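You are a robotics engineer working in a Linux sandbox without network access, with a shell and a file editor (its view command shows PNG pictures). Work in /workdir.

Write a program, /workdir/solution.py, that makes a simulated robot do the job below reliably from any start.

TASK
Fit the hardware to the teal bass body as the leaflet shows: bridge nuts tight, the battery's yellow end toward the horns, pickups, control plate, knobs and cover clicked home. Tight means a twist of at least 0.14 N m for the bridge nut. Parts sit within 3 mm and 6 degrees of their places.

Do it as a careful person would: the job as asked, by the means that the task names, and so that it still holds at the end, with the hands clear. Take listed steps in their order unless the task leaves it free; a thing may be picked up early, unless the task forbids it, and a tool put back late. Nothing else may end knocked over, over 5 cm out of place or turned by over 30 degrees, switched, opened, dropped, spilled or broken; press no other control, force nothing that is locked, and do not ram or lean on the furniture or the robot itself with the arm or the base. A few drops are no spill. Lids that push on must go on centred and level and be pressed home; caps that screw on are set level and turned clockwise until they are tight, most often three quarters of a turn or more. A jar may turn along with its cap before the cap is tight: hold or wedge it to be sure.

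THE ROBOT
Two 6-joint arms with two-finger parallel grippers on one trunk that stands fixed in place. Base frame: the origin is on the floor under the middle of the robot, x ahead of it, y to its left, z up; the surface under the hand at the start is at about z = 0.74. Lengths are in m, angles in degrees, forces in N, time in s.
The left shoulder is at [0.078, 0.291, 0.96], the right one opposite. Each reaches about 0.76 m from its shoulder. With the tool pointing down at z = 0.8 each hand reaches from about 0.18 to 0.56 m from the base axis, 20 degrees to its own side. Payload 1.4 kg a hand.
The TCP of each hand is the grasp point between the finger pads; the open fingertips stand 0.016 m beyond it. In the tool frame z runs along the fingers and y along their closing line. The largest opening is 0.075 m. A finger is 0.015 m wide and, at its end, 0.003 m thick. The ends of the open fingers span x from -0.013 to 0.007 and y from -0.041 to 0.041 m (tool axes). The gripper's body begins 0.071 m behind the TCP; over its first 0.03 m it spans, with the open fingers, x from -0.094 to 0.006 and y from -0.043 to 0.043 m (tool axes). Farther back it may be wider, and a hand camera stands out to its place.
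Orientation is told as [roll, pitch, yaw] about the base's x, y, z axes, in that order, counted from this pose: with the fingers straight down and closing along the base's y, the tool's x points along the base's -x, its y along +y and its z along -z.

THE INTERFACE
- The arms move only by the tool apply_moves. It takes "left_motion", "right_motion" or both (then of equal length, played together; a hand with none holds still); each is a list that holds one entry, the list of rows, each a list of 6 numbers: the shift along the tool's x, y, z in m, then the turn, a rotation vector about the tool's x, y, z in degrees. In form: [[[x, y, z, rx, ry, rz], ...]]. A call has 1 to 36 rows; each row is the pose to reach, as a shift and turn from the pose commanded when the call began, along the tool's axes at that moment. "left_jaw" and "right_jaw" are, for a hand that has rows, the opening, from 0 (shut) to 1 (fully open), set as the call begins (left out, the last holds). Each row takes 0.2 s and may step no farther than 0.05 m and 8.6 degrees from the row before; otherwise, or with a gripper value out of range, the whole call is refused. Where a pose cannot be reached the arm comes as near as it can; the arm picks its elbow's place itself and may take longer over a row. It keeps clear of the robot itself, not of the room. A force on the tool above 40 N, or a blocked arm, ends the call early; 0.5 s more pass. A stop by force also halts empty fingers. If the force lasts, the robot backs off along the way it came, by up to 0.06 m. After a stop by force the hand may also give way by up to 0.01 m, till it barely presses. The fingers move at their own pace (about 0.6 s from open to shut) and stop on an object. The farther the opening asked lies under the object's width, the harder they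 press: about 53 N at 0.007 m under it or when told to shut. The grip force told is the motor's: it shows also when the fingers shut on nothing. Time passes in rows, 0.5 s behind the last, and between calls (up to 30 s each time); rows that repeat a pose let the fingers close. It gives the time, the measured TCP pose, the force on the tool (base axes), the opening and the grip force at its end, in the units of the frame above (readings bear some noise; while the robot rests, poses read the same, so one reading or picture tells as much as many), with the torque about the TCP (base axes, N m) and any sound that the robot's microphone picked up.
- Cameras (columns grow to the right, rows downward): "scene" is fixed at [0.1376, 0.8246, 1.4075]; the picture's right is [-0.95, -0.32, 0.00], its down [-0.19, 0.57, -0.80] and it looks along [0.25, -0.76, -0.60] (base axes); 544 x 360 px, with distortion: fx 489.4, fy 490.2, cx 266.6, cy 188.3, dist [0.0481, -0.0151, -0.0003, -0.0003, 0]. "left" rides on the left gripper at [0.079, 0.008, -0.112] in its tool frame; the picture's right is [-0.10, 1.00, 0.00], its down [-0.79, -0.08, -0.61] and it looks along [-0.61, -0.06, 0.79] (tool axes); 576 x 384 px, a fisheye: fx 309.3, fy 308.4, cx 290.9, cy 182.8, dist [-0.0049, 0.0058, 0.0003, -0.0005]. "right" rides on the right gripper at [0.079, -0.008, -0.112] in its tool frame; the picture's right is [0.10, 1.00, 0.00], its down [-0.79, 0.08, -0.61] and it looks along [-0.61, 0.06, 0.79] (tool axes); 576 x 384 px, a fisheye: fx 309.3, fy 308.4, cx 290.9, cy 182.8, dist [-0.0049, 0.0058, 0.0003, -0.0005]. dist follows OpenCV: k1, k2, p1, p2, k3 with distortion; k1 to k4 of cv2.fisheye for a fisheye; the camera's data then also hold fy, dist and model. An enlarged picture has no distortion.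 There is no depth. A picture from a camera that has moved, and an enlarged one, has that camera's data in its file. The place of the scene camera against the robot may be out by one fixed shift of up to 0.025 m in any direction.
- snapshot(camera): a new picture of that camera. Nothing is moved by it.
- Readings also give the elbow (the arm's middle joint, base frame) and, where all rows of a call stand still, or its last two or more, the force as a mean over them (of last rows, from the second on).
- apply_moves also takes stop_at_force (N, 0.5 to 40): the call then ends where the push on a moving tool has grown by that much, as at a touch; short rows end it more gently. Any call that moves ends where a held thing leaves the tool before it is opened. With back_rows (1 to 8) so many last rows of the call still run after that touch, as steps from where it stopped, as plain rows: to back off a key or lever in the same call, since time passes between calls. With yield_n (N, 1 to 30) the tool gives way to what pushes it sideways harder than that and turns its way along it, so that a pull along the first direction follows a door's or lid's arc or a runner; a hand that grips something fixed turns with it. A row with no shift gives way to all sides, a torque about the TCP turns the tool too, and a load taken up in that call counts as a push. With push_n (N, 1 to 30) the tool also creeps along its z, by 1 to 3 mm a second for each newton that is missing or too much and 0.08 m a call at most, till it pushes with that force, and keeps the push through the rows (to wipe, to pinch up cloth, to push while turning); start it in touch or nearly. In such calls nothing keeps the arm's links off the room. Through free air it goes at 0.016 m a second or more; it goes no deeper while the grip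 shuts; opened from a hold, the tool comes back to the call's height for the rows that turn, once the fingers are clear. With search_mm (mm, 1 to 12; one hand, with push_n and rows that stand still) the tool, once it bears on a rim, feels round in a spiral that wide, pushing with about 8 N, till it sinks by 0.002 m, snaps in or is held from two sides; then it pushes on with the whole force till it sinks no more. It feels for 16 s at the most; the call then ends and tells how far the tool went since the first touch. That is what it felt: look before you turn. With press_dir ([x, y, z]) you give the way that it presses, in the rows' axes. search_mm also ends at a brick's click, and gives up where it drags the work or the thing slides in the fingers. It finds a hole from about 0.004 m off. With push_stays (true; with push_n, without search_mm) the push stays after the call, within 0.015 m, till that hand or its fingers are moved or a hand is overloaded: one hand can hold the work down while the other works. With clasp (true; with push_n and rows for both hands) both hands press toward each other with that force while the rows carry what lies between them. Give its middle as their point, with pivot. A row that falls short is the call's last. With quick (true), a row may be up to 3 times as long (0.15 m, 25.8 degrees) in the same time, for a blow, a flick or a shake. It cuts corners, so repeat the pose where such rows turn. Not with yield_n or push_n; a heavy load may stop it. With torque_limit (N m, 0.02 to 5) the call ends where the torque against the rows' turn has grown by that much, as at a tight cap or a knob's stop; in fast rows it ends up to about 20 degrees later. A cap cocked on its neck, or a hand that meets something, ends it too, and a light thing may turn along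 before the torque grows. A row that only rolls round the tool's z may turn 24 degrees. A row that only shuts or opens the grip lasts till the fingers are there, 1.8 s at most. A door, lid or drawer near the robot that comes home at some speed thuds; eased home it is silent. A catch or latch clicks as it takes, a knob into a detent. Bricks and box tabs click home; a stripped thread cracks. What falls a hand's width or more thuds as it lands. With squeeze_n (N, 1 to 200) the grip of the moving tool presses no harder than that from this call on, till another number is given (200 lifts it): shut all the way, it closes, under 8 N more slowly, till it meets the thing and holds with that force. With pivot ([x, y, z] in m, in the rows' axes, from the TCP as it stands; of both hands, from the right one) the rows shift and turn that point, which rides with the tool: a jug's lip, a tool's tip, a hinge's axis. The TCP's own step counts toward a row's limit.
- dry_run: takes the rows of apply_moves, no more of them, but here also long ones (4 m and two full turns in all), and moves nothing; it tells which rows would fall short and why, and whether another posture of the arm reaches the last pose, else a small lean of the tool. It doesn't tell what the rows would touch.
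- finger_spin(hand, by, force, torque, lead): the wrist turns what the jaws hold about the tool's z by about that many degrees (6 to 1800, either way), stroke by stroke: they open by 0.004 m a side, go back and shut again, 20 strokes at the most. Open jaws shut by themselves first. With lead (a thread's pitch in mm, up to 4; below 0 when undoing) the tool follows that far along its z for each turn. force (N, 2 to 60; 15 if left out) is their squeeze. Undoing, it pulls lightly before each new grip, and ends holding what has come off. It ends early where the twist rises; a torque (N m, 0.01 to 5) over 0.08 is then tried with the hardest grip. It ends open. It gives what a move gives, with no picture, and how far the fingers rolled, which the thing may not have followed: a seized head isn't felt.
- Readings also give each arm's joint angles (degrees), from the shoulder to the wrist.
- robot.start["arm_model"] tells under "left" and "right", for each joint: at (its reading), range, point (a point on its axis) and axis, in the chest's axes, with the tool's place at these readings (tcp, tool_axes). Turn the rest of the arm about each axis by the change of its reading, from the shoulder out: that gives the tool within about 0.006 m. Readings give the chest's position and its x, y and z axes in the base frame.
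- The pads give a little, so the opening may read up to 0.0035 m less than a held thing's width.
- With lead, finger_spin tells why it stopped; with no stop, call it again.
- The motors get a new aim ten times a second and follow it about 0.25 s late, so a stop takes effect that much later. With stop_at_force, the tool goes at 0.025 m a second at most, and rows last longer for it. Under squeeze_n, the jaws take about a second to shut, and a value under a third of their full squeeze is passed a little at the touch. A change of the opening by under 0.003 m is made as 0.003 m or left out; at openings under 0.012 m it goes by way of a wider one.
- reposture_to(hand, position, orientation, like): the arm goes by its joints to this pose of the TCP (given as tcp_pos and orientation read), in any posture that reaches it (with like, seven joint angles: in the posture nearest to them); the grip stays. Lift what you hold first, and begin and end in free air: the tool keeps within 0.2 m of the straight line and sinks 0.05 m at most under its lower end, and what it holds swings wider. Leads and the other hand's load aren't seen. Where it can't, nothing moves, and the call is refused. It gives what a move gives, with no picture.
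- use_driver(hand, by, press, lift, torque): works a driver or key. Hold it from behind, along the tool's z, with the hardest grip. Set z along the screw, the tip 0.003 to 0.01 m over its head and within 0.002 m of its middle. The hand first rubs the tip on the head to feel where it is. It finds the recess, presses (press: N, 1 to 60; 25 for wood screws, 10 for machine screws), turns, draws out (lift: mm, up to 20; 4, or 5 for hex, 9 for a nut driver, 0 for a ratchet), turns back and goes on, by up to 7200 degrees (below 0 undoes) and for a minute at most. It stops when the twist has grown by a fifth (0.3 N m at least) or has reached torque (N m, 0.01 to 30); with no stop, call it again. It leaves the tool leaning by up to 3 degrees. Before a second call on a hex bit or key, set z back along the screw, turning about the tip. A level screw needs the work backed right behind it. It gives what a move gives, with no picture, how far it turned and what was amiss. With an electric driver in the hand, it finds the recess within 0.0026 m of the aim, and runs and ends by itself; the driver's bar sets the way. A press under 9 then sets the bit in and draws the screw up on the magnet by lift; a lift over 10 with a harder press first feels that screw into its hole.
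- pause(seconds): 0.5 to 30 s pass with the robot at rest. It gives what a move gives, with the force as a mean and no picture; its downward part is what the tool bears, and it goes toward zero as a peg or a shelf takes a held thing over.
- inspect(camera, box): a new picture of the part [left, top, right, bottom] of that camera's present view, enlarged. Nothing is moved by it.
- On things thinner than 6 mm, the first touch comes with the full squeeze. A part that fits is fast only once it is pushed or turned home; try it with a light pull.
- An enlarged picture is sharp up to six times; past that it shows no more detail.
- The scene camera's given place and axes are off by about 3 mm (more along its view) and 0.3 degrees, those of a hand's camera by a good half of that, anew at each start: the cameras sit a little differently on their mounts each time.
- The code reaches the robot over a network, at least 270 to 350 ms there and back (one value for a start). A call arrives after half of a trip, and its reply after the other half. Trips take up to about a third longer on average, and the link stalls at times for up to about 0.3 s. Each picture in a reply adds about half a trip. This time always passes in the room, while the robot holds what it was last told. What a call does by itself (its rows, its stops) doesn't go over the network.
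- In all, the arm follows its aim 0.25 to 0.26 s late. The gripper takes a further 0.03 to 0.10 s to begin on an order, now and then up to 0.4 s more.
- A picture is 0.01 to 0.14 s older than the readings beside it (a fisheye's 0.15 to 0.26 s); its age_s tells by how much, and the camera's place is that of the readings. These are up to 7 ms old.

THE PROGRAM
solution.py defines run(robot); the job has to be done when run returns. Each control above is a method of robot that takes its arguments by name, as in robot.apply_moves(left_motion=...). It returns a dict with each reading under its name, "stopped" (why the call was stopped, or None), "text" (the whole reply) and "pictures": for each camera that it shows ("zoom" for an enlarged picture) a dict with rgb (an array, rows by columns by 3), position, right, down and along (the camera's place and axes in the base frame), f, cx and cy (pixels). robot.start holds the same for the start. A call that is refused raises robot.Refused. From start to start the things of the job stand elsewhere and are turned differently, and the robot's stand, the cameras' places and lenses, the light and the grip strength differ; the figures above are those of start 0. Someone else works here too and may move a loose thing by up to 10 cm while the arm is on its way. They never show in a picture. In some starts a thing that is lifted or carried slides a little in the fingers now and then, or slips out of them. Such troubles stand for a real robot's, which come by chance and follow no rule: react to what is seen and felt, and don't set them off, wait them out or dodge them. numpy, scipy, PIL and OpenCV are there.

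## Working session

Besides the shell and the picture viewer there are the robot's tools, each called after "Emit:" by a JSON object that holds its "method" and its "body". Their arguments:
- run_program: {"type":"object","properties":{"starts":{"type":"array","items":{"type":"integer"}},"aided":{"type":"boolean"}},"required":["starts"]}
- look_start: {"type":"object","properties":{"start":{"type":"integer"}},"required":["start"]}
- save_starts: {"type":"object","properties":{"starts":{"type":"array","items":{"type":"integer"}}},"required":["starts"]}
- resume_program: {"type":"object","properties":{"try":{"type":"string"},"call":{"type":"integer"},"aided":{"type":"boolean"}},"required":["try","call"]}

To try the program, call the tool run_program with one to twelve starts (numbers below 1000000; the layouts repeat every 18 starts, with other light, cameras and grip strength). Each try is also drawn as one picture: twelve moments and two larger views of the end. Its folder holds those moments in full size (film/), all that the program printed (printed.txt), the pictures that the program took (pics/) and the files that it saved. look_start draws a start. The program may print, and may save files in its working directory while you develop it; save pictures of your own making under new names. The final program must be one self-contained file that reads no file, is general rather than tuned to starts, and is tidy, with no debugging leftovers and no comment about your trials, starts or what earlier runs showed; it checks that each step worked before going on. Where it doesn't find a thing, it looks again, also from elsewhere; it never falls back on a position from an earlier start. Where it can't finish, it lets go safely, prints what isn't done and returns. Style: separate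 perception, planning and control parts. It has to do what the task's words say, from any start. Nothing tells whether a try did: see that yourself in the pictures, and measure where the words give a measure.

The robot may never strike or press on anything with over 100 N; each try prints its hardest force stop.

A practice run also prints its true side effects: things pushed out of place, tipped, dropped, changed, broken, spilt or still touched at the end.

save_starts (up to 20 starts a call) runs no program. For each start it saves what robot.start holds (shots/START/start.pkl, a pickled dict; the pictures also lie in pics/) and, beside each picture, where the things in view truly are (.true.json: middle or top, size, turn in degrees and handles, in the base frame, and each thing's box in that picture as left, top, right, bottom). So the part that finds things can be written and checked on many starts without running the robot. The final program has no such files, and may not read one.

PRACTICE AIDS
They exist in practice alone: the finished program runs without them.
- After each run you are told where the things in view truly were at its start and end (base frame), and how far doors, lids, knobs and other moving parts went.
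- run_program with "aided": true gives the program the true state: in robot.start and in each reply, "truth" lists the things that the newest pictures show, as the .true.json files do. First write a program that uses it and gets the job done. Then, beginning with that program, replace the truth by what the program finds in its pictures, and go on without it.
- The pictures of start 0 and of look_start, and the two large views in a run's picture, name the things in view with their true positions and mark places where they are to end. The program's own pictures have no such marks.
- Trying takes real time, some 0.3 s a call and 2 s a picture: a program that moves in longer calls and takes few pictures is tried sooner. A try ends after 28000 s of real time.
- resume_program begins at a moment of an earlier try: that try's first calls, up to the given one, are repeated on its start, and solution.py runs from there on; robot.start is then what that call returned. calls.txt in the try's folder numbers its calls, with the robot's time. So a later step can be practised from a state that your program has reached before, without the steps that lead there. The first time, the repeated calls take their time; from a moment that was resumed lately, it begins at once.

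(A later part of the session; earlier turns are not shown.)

```bash
cd /workdir && ls && wc -l src/* dev/*.py
```

```text
dev
pics
runs
shots
solution.py
src
start0
    26 src/00_head.py
    97 src/10_geometry.py
    84 src/20_arm.py
   189 src/30_shapes.py
    78 src/40_models.py
   146 src/44_parts.py
   216 src/50_views.py
   190 src/54_body.py
   244 src/56_recognise.py
   121 src/57_spot.py
   191 src/60_terrain.py
   119 src/64_grasps.py
   171 src/70_control.py
   132 src/76_bench.py
    71 dev/ba1.py
    29 dev/ba2.py
    21 dev/ba3.py
    28 dev/ba4.py
     7 dev/build.py
    14 dev/ca.py
    54 dev/ca2.py
    52 dev/cam.py
     8 dev/cu.py
    70 dev/d_base.py
    28 dev/d_survey.py
    59 dev/d_x1.py
    30 dev/d_x2.py
     6 dev/d_x3.py
   105 dev/d_xlib.py
    38 dev/edge.py
    10 dev/fg.py
    50 dev/fg2.py
     3 dev/g1.py
    52 dev/kin.py
  2004 dev/lib.py
    13 dev/mo.py
     7 dev/mo2.py
    14 dev/mont.py
    15 dev/nf.py
     9 dev/off.py
    23 dev/pf.py
    54 dev/pm.py
    33 dev/rec1.py
    18 dev/rec2.py
    14 dev/sp1.py
    26 dev/sp2.py
    11 dev/t1.py
    12 dev/t2.py
    20 dev/t3.py
    12 dev/t4.py
    83 dev/util.py
  5107 total
```

```bash
cd /workdir && cat src/00_head.py src/10_geometry.py src/20_arm.py src/30_shapes.py
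```

```text
"""Fit the hardware to the teal bass body, in the order of the leaflet.

The file has these parts: geometry, models (arm, hand, body, hardware), perception, planning,
control and the job itself. Lengths are in m and angles in degrees unless a name says otherwise;
the drawings of the models are in mm.
"""
from copy import copy
from dataclasses import dataclass, field
from functools import cache, cached_property
from itertools import product

import cv2
import numpy as np
from scipy.interpolate import CubicSpline
from scipy.optimize import least_squares
from scipy.spatial import ConvexHull, cKDTree
from scipy.spatial.transform import Rotation

MM = 0.001
HANDS = ("left", "right")


class Trouble(Exception):
    """A step did not work out; the message says what was seen or felt."""


# ======================================================================================
# Geometry
# ======================================================================================

X, Y, Z = np.eye(3)


def unit(v):
    v = np.asarray(v, float)
    return v / np.maximum(np.linalg.norm(v, axis=-1, keepdims=True), 1e-12)


def shift(x, y=None, z=None):
    """A translation, or a stack of them, as 4 x 4 matrices."""
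    p = np.asarray(x, float) if y is None else np.stack(np.broadcast_arrays(x, y, z), -1)
    out = np.tile(np.eye(4), p.shape[:-1] + (1, 1))
    out[..., :3, 3] = p
    return out


def turn(axis, degrees=1.0):
    """A rotation by the vector axis * degrees, or a stack of them, as 4 x 4 matrices."""
    v = np.asarray(axis, float) * np.radians(np.asarray(degrees, float))[..., None]
    out = np.tile(np.eye(4), v.shape[:-1] + (1, 1))
    if v.size:
        matrices = Rotation.from_rotvec(v.reshape(-1, 3)).as_matrix()
        out[..., :3, :3] = matrices.reshape(v.shape[:-1] + (3, 3))
    return out


def frame(x, y, z, origin=(0, 0, 0)):
    out = shift(origin)
    out[:3, :3] = np.array([x, y, z], float).T
    return out


def inverse(pose):
    out = np.zeros_like(pose)
    out[..., :3, :3] = np.swapaxes(pose[..., :3, :3], -1, -2)
    out[..., :3, 3] = -(out[..., :3, :3] @ pose[..., :3, 3:])[..., 0]
    out[..., 3, 3] = 1
    return out


def apply(pose, points):
    """Carry points by one pose, or a list of points by each of a stack of poses."""
    points = np.asarray(points, float)
    if pose.ndim == 2:
        return points @ pose[:3, :3].T + pose[:3, 3]
    return points @ np.swapaxes(pose[..., :3, :3], -1, -2) + pose[..., None, :3, 3]


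def spin(pose):
    """The rotation of a pose alone."""
    out = pose.copy()
    out[..., :3, 3] = 0
    return out


def twist(pose):
    """A pose as six numbers: its shift and its rotation vector in degrees."""
    return np.r_[pose[:3, 3], Rotation.from_matrix(pose[:3, :3]).as_rotvec(degrees=True)]


def untwist(numbers):
    return shift(numbers[:3]) @ turn(numbers[3:])


def angle(a, b):
    return np.degrees(np.arccos(np.clip((unit(a) * unit(b)).sum(-1), -1, 1)))


def swing(a, b):
    """The shortest rotation that takes direction a to direction b."""
    axis = np.cross(a, b)
    if np.linalg.norm(axis) < 1e-9:
        axis = np.cross(a, X if abs(unit(a)[0]) < 0.9 else Y)
    return turn(unit(axis), angle(a, b))


def heading(v):
    return np.degrees(np.arctan2(v[..., 1], v[..., 0]))


def level(pose, height):
    """The level pose at that height which is nearest to this one."""
    return shift(*pose[:2, 3], height) @ turn(Z, heading(pose[:3, 0]))


def gap(a, b):
    """Distance and angle between two poses."""
    return (np.linalg.norm(a[:3, 3] - b[:3, 3]), np.linalg.norm(twist(inverse(a) @ b)[3:]))


DOWN = np.diag([-1.0, 1.0, -1.0, 1.0])


# ======================================================================================
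# Models: the arm
# ======================================================================================

class Kinematics:
    """One arm. It truly stands off its readings: in its foot, its joints and its hand."""

    LOW = np.array([-148.0, -88, 2, -88, 2, -118])
    HIGH = np.array([173.0, 118, 175, 88, 178, 118])
    HUB, UPPER, FORE, KINK, WRIST, PALM, CRANK = 0.02, 0.264, 0.245, 0.06, 0.074, 0.1663, 0.044
    # How large its errors may be (mm, degrees): the joints' offsets and sag, foot and hand.
    SPREAD = np.r_[[1.5] * 3, [3.0] * 3, [0.7] * 3, 10, 10, 4, 0.5, 0.5, [1.0] * 3, [0.25] * 3]

    def __init__(self, start, hand):
        self.side = 1 if hand == "left" else -1
        points = np.array(start["arm_model"][hand]["point"])
        self.base = np.array([points[0, 0], points[0, 1], points[1, 2]]) + start["chest position"]
        self.set_errors(np.zeros(len(self.SPREAD)))
        self.ideal = copy(self)

    def set_errors(self, errors):
        self.errors = errors
        self.offset, self.sag, foot, lean, slip, skew = np.split(errors, [6, 9, 12, 14, 17])
        self.foot = shift(self.base + foot * MM) @ turn(np.r_[lean, 0])
        self.hand = shift(slip * MM) @ turn(skew)

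    def links(self, q):
        """Frames of the elbow, the two wrist joints and the tool at these true angles."""
        q, s = np.moveaxis(np.asarray(q, float), -1, 0), self.side
        elbow = (self.foot @ turn(Z, -s * q[0]) @ shift(self.HUB, 0, 0) @ turn(Y, q[1])
                 @ shift(0, 0, self.UPPER) @ turn(Y, q[2]))
        wrist = elbow @ shift(-self.KINK, 0, self.FORE) @ turn(Y, q[3])
        palm = wrist @ shift(0, 0, self.WRIST) @ turn(X, -s * (q[4] - 90))
        tool = palm @ turn(Z, -s * q[5]) @ shift(self.CRANK, 0, self.PALM) @ self.hand
        return elbow, wrist, palm, tool

    def forward(self, q):
        return self.links(q)[-1]

    def solve(self, tool):
        """True angles for these tool poses; not a number where they are out of reach."""
        tool = inverse(self.foot) @ tool @ inverse(self.hand)
        x, z = tool[..., :3, 0], tool[..., :3, 2]
        pivot = tool[..., :3, 3] - self.CRANK * x - self.PALM * z
        azimuth = np.arctan2(pivot[..., 1], pivot[..., 0])
        out = np.stack([np.cos(azimuth), np.sin(azimuth), 0 * azimuth], -1)
        across = np.cross(Z, out)
        pitch = np.arctan2((z * out).sum(-1), z[..., 2]) % (2 * np.pi)
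        a = (pivot * out).sum(-1) - self.HUB - self.WRIST * np.sin(pitch)
        b = pivot[..., 2] - self.WRIST * np.cos(pitch)
        fore = np.hypot(self.FORE, self.KINK)
        cosine = (a * a + b * b - self.UPPER ** 2 - fore ** 2) / (2 * self.UPPER * fore)
        bend = np.arccos(np.where(np.abs(cosine) < 1, cosine, np.nan))
        shoulder = np.arctan2(a, b) - np.arctan2(fore * np.sin(bend),
                                                 self.UPPER + fore * np.cos(bend))
        elbow = bend + np.arctan2(self.KINK, self.FORE)
        yaw = np.arcsin(np.clip((z * across).sum(-1), -1, 1))
        zero = out * np.cos(pitch)[..., None] - Z * np.sin(pitch)[..., None]
        roll = np.arctan2((x * np.cross(z, zero)).sum(-1), (x * zero).sum(-1))
        s = self.side
        return np.degrees(np.stack([-s * azimuth, shoulder, elbow, pitch - shoulder - elbow,
                                    np.pi / 2 + s * yaw, -s * roll], -1))

    def error(self, q):
        """True angles less their readings."""
        q = np.radians(np.asarray(q, float))
        wrist = 0.12 * np.sin(q[..., 1:4].sum(-1))
        elbow = wrist + 0.48 * np.sin(q[..., 1] + q[..., 2] - np.arctan2(self.KINK, self.FORE))
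        shoulder = elbow + 0.85 * np.sin(q[..., 1])
        out = np.zeros(q.shape) + self.offset
        out[..., 1:4] += self.sag * np.stack([shoulder, elbow, wrist], -1)
        return out

    def reading(self, q):
        """What the joints read at these true angles."""
        return q - self.error(q - self.error(q))

    def slack(self, q):
        """Degrees left to the nearest joint limit or to a stretched elbow."""
        read = q - self.error(q)
        room = np.minimum(read - self.LOW, self.HIGH - read).min(-1)
        return np.nan_to_num(np.minimum(room, 0.5 * (read[..., 2] - 24)), nan=-90)


# ======================================================================================
# Models: shapes made of convex solids, with the edges that a camera can see of them
# ======================================================================================

# How the colour changes from a material to what usually lies beside it (red, green, blue).
CONTRAST = {"black": (1, 1, 1), "brass": (-1, -0.4, 1.4), "yellow": (-1, -0.4, 1.4),
            "blue": (1, 0.5, -1.2), "cream": (-1, -1, -0.5), "teal": (1, -0.5, -0.3),
            "spot": (-1, -1, -1), "grey": (1, 0.3, -0.7),
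            "chrome": (0, 0, 0), "steel": (0, 0, 0), "any": (0, 0, 0)}


def rounded(length, width, radius=0.0, x=0.0, y=0.0):
    """Corners of a rectangle, counterclockwise, with rounded corners."""
    arc = np.radians(np.linspace(0, 90, 5 if radius else 1))
    points = [np.c_[x + sx * (length / 2 - radius) + radius * np.cos(arc + k * np.pi / 2),
                    y + sy * (width / 2 - radius) + radius * np.sin(arc + k * np.pi / 2)]
              for k, (sx, sy) in enumerate([(1, 1), (-1, 1), (-1, -1), (1, -1)])]
    return np.vstack(points)


def circle(diameter, x=0.0, y=0.0, sides=24):
    t = np.arange(sides) * 2 * np.pi / sides
    radius = diameter / (1 + np.cos(np.pi / sides))
    return np.c_[x + radius * np.cos(t), y + radius * np.sin(t)]


def layers(outline, *heights):
    return np.vstack([np.c_[outline, np.full(len(outline), z)] for z in heights])


def brick(length, width, low, high, radius=0.0, x=0.0, y=0.0):
    """Core of a box whose edges are all rounded by that radius."""
    outline = rounded(length - 2 * radius, width - 2 * radius, 0, x, y)
    return layers(outline, low + radius, high - radius)


class Solid:
    """The convex hull of some points (mm), grown by a radius."""

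    def __init__(self, points, material="any", radius=0.0):
        hull = ConvexHull(np.asarray(points, float) * MM)
        self.material, self.radius = material, radius * MM
        self.corners = hull.points[hull.vertices]
        self.facets = hull.points[hull.simplices]
        self.normals = hull.equations[:, :3]
        self.planes = np.unique(hull.equations.round(7), axis=0) - [0, 0, 0, self.radius]
        self.creases = []
        for i, others in enumerate(hull.neighbors):
            for k, j in enumerate(others):
                if j > i and angle(self.normals[i], self.normals[j]) > 1:
                    a, b = hull.points[np.delete(hull.simplices[i], k)]
                    self.creases.append((a, b, self.normals[i], self.normals[j]))

    def depth(self, points):
        """How far the points lie inside (below zero: about how far outside)."""
        return -(points @ self.planes[:, :3].T + self.planes[:, 3]).max(-1)

    def hides(self, eye, points, margin=0.0):
        rate = (points - eye) @ self.planes[:, :3].T
        start = self.planes[:, :3] @ eye + self.planes[:, 3] - margin
        when = -start / np.where(np.abs(rate) < 1e-12, 1e-12, rate)
        enter = np.where(rate < 0, when, 0).max(-1)
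        return enter < np.where(rate < 0, 1, np.minimum(when, 1)).min(-1)


@dataclass
class Mark:
    """A line drawn on a face (mm), counterclockwise round its material, seen from outside."""
    points: np.ndarray
    material: str = "any"
    weight: float = 1.0
    normal: tuple = (0, 0, 1)
    closed: bool = True
    fillet: float = 0.0


@dataclass
class Edges:
    points: np.ndarray
    along: np.ndarray
    outward: np.ndarray
    weight: np.ndarray
    contrast: np.ndarray

    def __getitem__(self, keep):
        return Edges(*(column[keep] for column in vars(self).values()))


class Shape:
    """Solids and marks, sampled along their edges and over their faces."""

    def __init__(self, solids, marks=(), step=2.0, creases=0.5):
        self.solids, self.marks, self.step = list(solids), list(marks), step * MM
        rows = []
        for owner, solid in enumerate(self.solids):
            for a, b, first, second in solid.creases:
                sharp = creases if angle(first, second) > 50 else 0.0
                rows += self._sample(a, b, first, second, solid.radius, 1.0, sharp, owner,
                                     solid.material)
        for mark in marks:
            points, normal = mark.points * MM, np.array(mark.normal, float)
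            count = len(points) - (not mark.closed)
            for a, b in zip(points[:count], np.roll(points, -1, 0)):
                rows += self._sample(a, b, normal, unit(np.cross(b - a, normal)),
                                     mark.fillet * MM, mark.weight, 0.0, -1, mark.material)
        columns = [np.array(column) for column in zip(*rows)]
        point, _, first, second, radius, _, _, owners, _ = columns
        materials = np.array([solid.material for solid in self.solids] + [""])[owners]
        keep = np.ones(len(rows), bool)
        for owner, solid in enumerate(self.solids):
            one, other = (solid.depth(point + a * (radius[:, None] + 0.2 * MM) - b * 0.2 * MM) > 0
                          for a, b in ((first, second), (second, first)))
            buried = np.where(materials == solid.material, one | other, one & other)
            keep &= ~buried | np.isin(owners, (owner, -1))
        (self.point, self.along, self.first, self.second, self.radius, self.weight, self.sharp,
         self.owner, self.contrast) = (column[keep] for column in columns)
        if self.solids:
            self._sample_faces()

    def _sample(self, a, b, first, second, radius, weight, sharp, owner, material):
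        length = np.linalg.norm(b - a)
        count = max(1, round(length / self.step))
        share = weight * length / count / self.step
        return [(a + (b - a) * (k + 0.5) / count, unit(b - a), first, second, radius, share,
                 sharp, owner, unit(CONTRAST[material])) for k in range(count)]

    def _sample_faces(self, count=240):
        facets = np.vstack([solid.facets for solid in self.solids])
        normals = np.vstack([solid.normals for solid in self.solids])
        owners = np.concatenate([[k] * len(s.facets) for k, s in enumerate(self.solids)])
        area = np.linalg.norm(np.cross(facets[:, 1] - facets[:, 0], facets[:, 2] - facets[:, 0]),
                              axis=1)
        pick = np.searchsorted(np.cumsum(area) / area.sum(), (np.arange(count) + 0.5) / count)
        mix = np.random.default_rng(0).dirichlet([1.5] * 3, count)
        radius = np.array([solid.radius for solid in self.solids])[owners[pick], None]
        points = (facets[pick] * mix[..., None]).sum(1) + radius * normals[pick]
        free = np.max([s.depth(points + 0.2 * MM * normals[pick]) for s in self.solids], 0) < 0
        self.skin, self.skin_normal = points[free], normals[pick][free]
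        self.skin_owner = owners[pick][free]
        self.hull = np.vstack([solid.corners + solid.radius * 0.85 * np.sign(
            solid.corners - solid.corners.mean(0)) for solid in self.solids])
        self.reach = np.linalg.norm(self.hull, axis=1).max()

    def depth(self, points):
        return np.max([solid.depth(points) for solid in self.solids], 0)

    def hides(self, eye, points, margin=0.0):
        hidden = np.zeros(len(points), bool)
        for solid in self.solids:
            hidden |= solid.hides(eye, points, margin)
        return hidden

    def _unhidden(self, eye, points, owner):
        seen = np.ones(len(points), bool)
        for k, solid in enumerate(self.solids):
            others = owner != k
            if others.any():
                seen[others] &= ~solid.hides(eye, points[others], -0.15 * MM)
        return seen

    def edges(self, eye):
        """The outlines, creases and marks that show from this point of the shape's frame."""
        sight = unit(eye - self.point)
        a, b = (self.first * sight).sum(1), (self.second * sight).sum(1)
        mark = self.owner < 0
        rim = np.where(mark, (self.radius > 0) & (a > 0.1) & (b < 0.05), a * b < 0)
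        flat = mark & (self.radius == 0) & (a > 0.15)
        crease = ~mark & (a > 0.12) & (b > 0.12) & (self.sharp > 0)
        keep = np.flatnonzero(rim | flat | crease)
        middle = unit(self.first[keep] + self.second[keep])
        side = unit(np.cross(self.along[keep], sight[keep]))
        side *= np.sign((side * middle).sum(1, keepdims=True))
        crease, flat = crease[keep], flat[keep]
        outward = np.where(crease[:, None], middle, side)
        points = self.point[keep] + self.radius[keep, None] * outward
        edges = Edges(points, self.along[keep],
                      np.where(flat[:, None], self.second[keep], outward),
                      self.weight[keep] * np.where(crease, self.sharp[keep], 1.0),
                      self.contrast[keep] * ~crease[:, None])
        return edges[self._unhidden(eye, points, self.owner[keep])]

    def faces(self, eye):
        """Points of the faces that show from there, and the solid that each lies on."""
        facing = (unit(eye - self.skin) * self.skin_normal).sum(1) > 0.2
        points, owner = self.skin[facing], self.skin_owner[facing]
        seen = self._unhidden(eye, points, owner)
        return points[seen], owner[seen]
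```

```bash
cd /workdir && cat src/40_models.py src/44_parts.py
```

```text
# ======================================================================================
# Models: the hand, the bass body and its hardware
# ======================================================================================

TIP = 0.016
OPEN = 0.075

# Sections of a finger (mm): tool z, far and near edge along x, inner and outer face along y.
FINGER_SECTIONS = [(15, -6.9, 7.2, 0.1, 2.35), (-10.6, -25.2, 7.2, 0.1, 6.8),
                   (-27, -41.2, 7.2, 1.5, 13.5), (-43, -70.4, 2.3, 3.1, 23.9),
                   (-62, -95, 7, 3.1, 26)]


def finger_shape(side, sections):
    return Shape([Solid([(x, side * y, z) for z, far, near, inner, outer in pair
                         for x in (far, near) for y in (inner, outer)], "black")
                  for pair in zip(sections, sections[1:])], step=1.5, creases=0)


FINGERS = {side: finger_shape(side, FINGER_SECTIONS) for side in (1, -1)}
FINGER_ENDS = {side: finger_shape(side, FINGER_SECTIONS[:3]) for side in (1, -1)}
RAILS = Shape([Solid(brick(104, 90, -100, -61, x=-44), "black")], step=50)


def hand_solids(opening):
    """What a hand's own camera sees of it, in the tool's frame."""
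    return [(FINGERS[s], shift(0, s * opening / 2, 0)) for s in (1, -1)] + [(RAILS, np.eye(4))]


def spline(points, parts=4):
    points, count = np.array(points, float), len(points)
    run = np.r_[0, np.cumsum(np.linalg.norm(np.diff(points, axis=0), axis=1) ** 0.5)]
    at = np.interp(np.linspace(0, count - 1, parts * (count - 1) + 1), np.arange(count), run)
    return CubicSpline(run, points)(at)


# The body's frame has its origin in the top face and x toward the horns.
BODY_HEIGHT, BODY_FILLET = 0.040, 4.7
BODY_OUTLINE = spline([
    (152.4, 27.7), (146.1, 34.6), (136.7, 42.6), (136.3, 59.2), (149.7, 71.5), (170.5, 80.3),
    (190.5, 87.9), (194.1, 95), (184.1, 103.6), (159.9, 107.3), (125.2, 105.9), (90.5, 99),
    (55.1, 93.9), (19.9, 99.4), (-15.3, 111.2), (-50.3, 123.6), (-89.9, 127), (-124.6, 120.1),
    (-157.6, 97.5), (-181.6, 63.4), (-194, 19.5), (-197.4, -25), (-192.8, -64.2),
    (-175.4, -96.6), (-147.6, -120.7), (-99.8, -132.8), (-60.6, -129.8), (-20.7, -117.9),
    (19.2, -102.9), (54.9, -96.2), (90.3, -101), (119.9, -103.3), (146.9, -99.1),
    (157.3, -90.4), (150.2, -79.8), (135.6, -68.5), (123.7, -54.6), (128.3, -39.4),
    (141.5, -31.9), (152.4, -30.7)])
NECK_POCKET = np.array([(150, 27.9), (87.5, 27.9), (84.5, 24.9), (84.5, -24.9), (87.5, -27.9),
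                        (150, -27.9)])
CAVITIES = [rounded(37.2, 91.2, 3.4, -55.5), rounded(21.2, 91.2, 3.4, 24.5),
            rounded(109.2, 23.2, 4.3, -85.5, -100)]
STUDS, STUD_HEIGHT = [(-135.5, -54), (-135.5, 54)], 20.5
BOX, BOX_HEIGHT = (-75.5, 95), 8

BODY = Shape(
    [Solid(layers(circle(4.8, *stud, 12), 0, STUD_HEIGHT), "chrome") for stud in STUDS]
    + [Solid(brick(56.1, 24.7, 0, BOX_HEIGHT, 0, *BOX), "black")],
    [Mark(layers(cavity, 0), "black") for cavity in CAVITIES]
    + [Mark(layers(BODY_OUTLINE, -BODY_FILLET), "teal", 0.5, closed=False, fillet=BODY_FILLET),
       Mark(layers(NECK_POCKET, 0), weight=0.5, closed=False),
       Mark(layers(rounded(50.5, 19.1, 0, *BOX), BOX_HEIGHT), "black")], step=2.5)
BODY_BLOCK = Shape([Solid(layers(BODY_OUTLINE[::4] * 1.03, -40, 0))], step=50)


# The mat's frame has its origin in the top face, 159 mm behind the front edge, and x toward
# the leaflet. The platform is the robot's own, in the base frame.
TABLE_TOP, MAT_TOP = 0.74, 0.752
BODY_TOP = MAT_TOP + BODY_HEIGHT
MAT = Shape([Solid(brick(525, 779, -12, 0, x=103.5))], step=6, creases=1)
LEAFLET = Shape([Solid([(x, y, z) for x, z in ((171.4, 0), (325.5, 272.5), (360, 0))
                        for y in (-211, 211)])], step=6, creases=1)
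MAT_LINES = Shape(LEAFLET.solids, [Mark(layers(rounded(517, 771, 0, 103.5), 0), "grey")], 6, 1)
SURROUNDINGS = Shape([Solid(brick(700, 500, -12, 70, x=100, y=side * 820)) for side in (1, -1)]
                     + [Solid(brick(500, 2000, -12, 270, x=630))], step=200)
PLATFORM = Shape([Solid(brick(300, 900, 820, 880))]
                 + [Solid(layers(circle(100, 60, y, 12), 880, 1000)) for y in (-300, 300)], step=200)


@dataclass(eq=False)
class Kind:
    """One sort of hardware. Its frame stands at the middle of its underside when it is fitted.

    seats: its places in the body's frame (x, y, z in mm).
    entry: how far above its seat it begins to enter (mm).
    let_go: how far above its seat it is far enough in to be let go (mm).
    grips: the ways to hold it, each a closing line, a width and points between the pads (mm).
    faces: its directions that can point up when it lies at rest.
    twins: the turns that leave it looking the same.
    aliases: the turns about its middle that only the marks on its top tell apart.
    """
    name: str
    shape: Shape
    seats: list
    entry: float
    let_go: float
    grips: list
    faces: list
    twins: np.ndarray
    round: bool = False
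    aliases: np.ndarray = field(default_factory=lambda: turns(1))

    @cached_property
    def size(self):
        return np.linalg.norm(np.ptp(self.shape.hull, axis=0))

    @cached_property
    def middle(self):
        return (self.shape.hull.min(0) + self.shape.hull.max(0)) / 2

    def turn_between(self, poses, pose):
        """By how many degrees poses differ from another one, as far as that can be told."""
        if self.round:
            return angle(poses[..., :3, 2], pose[:3, 2])
        trace = np.einsum("...ij,tij->...t", poses[..., :3, :3], (pose @ self.twins)[:, :3, :3])
        return np.degrees(np.arccos(np.clip((trace.max(-1) - 1) / 2, -1, 1)))

    def seat(self, number, height=0.0):
        return shift(np.array(self.seats[number], float) * MM + height * Z)


def turns(count):
    return turn(Z, np.arange(count) * 360 / count)


def spots(diameter, xs, ys, height, material, weight):
    return [Mark(layers(circle(diameter, x, y, 12), height), material, weight)
            for x in xs for y in ys]


def underside(diameter, material):
    return Mark(layers(circle(diameter, sides=12)[::-1], 0), material, normal=(0, 0, -1))


def pickup(name, length, material, poles, x):
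    core = layers(rounded(length - 2.6, 87.5, 2.3), 1.3, 30.8)
    shape = Shape([Solid(core, material, 1.3)],
                  spots(6, poles, STRINGS, 32.4, "spot" if material == "black" else "any", 0.7),
                  creases=0.3 if material == "black" else 0.2)
    grips = [(X, length, [(0, y, z) for y, z in ((0, 16), (0, 25), (22, 16), (22, 24))]),
             (Z, 32, [(0, y, 16) for y in (0, 22)])]
    return Kind(name, shape, [(x, 0, -20)], 20, 6, grips, [Z, -Z, X, Y], turns(2),
                aliases=turn(Y, [0, 180]))


STRINGS = (-28.5, -9.5, 9.5, 28.5)
SHAFTS = (-40, 0, 40)

WIDE_PICKUP = pickup("wide pickup", 36, "black", (-8, 8), -55.5)
SLIM_PICKUP = pickup("slim pickup", 20, "cream", (0,), 24.5)
BRIDGE = Kind(
    "bridge",
    Shape([Solid(layers(rounded(26, 130, 3.2), 0, 11), "chrome"),
           Solid(layers(rounded(35, 80, 3.2, -17.5), 0, 11), "chrome")],
          spots(7, (0,), (-54, 54), 11, "black", 2) + spots(5.8, (-26,), STRINGS, 11, "black", 2)
          + [Mark(layers(rounded(17, 15.5, 0, 0, y), 11), weight=0.5) for y in STRINGS]),
    [(-135.5, 0, 0)], STUD_HEIGHT, 3, [(X, 48, [(-11, 0, 6.5), (-11, 0, 8)])], [Z], turns(1))
NUT = Kind(
    "bridge nut",
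    Shape([Solid(layers(circle(23.7), 4.2, 13.8), "black"),
           Solid(layers(circle(13.8), 0, 4.2), "black")],
          spots(6.6, (0,), (0,), 14, "any", 1.5) + [underside(d, "any") for d in (8.3, 13.4)],
          step=1, creases=1),
    [(x, y, 11) for x, y in STUDS], STUD_HEIGHT - 11, 0,
    [(Y, 23.7, [(0, 0, 9)])], [Z, -Z, X, -X], turns(24), round=True)
SADDLE = Kind(
    "saddle",
    Shape([Solid(brick(16, 14.6, 0, 19.2, 1.2), "brass", 1.2),
           Solid(brick(15.6, 2.4, 18, 20), "brass")],
          [Mark(layers(rounded(15.6, 2.4), 20))], step=1, creases=0.15),
    [(-135.5, y, 4) for y in STRINGS], 7, 3,
    [(X, 16, [(0, 0, 10), (0, 0, 14)]), (Y, 14.6, [(0, 0, 10)]), (Z, 20, [(0, 0, 10)])],
    [Z, -Z, X, Y], turns(2), aliases=turn(Y, [0, 0, 180, 180]) @ turn(Z, [0, 90, 0, 90]))
PLATE = Kind(
    "control plate",
    Shape([Solid(layers(rounded(122, 29.8, 7.7), 19.6, 22.2), "chrome"),
           Solid(layers(rounded(108, 22, 4.5), 0, 19.6), "steel")]
          + [Solid(layers(circle(10.5, x, 0, 12), 22.2, 24.3), "chrome") for x in SHAFTS]
          + [Solid(layers(circle(5.8, x, 0, 12), 24.3, 36.1), "brass") for x in SHAFTS]),
    [(-85.5, -100, -19.6)], 19.6, 8,
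    [(Y, 29.8, [(0, 0, 21)]), (X, 45.8, [(20, 0, 30)]), (Z, 22.2, [(20, 0, 11.1)])],
    [Z, unit([0, 19.6, 3.9])], turns(2))
KNOB = Kind(
    "knob",
    Shape([Solid(layers(circle(19.1), 0, 12.3), "black"),
           Solid(np.vstack([layers(circle(19.05), 12.3, 15.4), layers(circle(15.8), 17.1),
                            layers(circle(11), 18.5), layers(circle(4), 19)]), "chrome")],
          [underside(7.4, "any")], step=1),
    [(-85.5 + x, -100, 5) for x in SHAFTS], 11.5, 6,
    [(Y, 19, [(0, 0, 8)])], [Z, -Z, X, -X], turns(24), round=True)
BATTERY = Kind(
    "battery",
    Shape([Solid(brick(33.5, 17, 0, 26, 0.7, -7.25), "blue", 0.7),
           Solid(brick(11.8, 17, 0, 26, 0.7, 15.4), "yellow", 0.7)]
          + [Solid([(x, y, z + dz) for y, dz in circle(7, sides=12) for x in (21.3, 24)], "chrome")
             for z in (6.75, 19.25)], step=1.5),
    [(*BOX, -20)], 28, 18,
    [(Y, 17, [(-1, 0, z) for z in (5, 13, 21)]), (X, 48, [(0, 0, 19.25), (0, 0, 6.75)]), (Z, 26, [(-1, 0, 13)])],
    [Z, Y, -X], np.array([np.eye(4), shift(0, 0, 0.026) @ turn(X, 180)]))
COVER = Kind(
    "battery cover",
    Shape([Solid(brick(63, 31.5, 0, 8), "black"), Solid(brick(63.2, 31.7, 8, 12.1, 1.1), "black", 1.1)],
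          [Mark(layers(rounded(57.3, 25.9)[::-1], 0), normal=(0, 0, -1))], step=1.5),
    [(*BOX, 0)], 8, 4,
    [(line, width, [(0, 0, z) for z in (3, 6, 9)]) for line, width in ((Y, 31.5), (X, 63))],
    [Z, -Z, Y], turns(2))

LEAFLET_ORDER = (WIDE_PICKUP, SLIM_PICKUP, BRIDGE, NUT, SADDLE, PLATE, KNOB, BATTERY, COVER)


@dataclass(eq=False)
class Part:
    """One piece of hardware and its pose in the base frame."""
    kind: Kind
    pose: np.ndarray

    @property
    def centre(self):
        return apply(self.pose, self.kind.middle)

    @property
    def hull(self):
        return apply(self.pose, self.kind.shape.hull)
```

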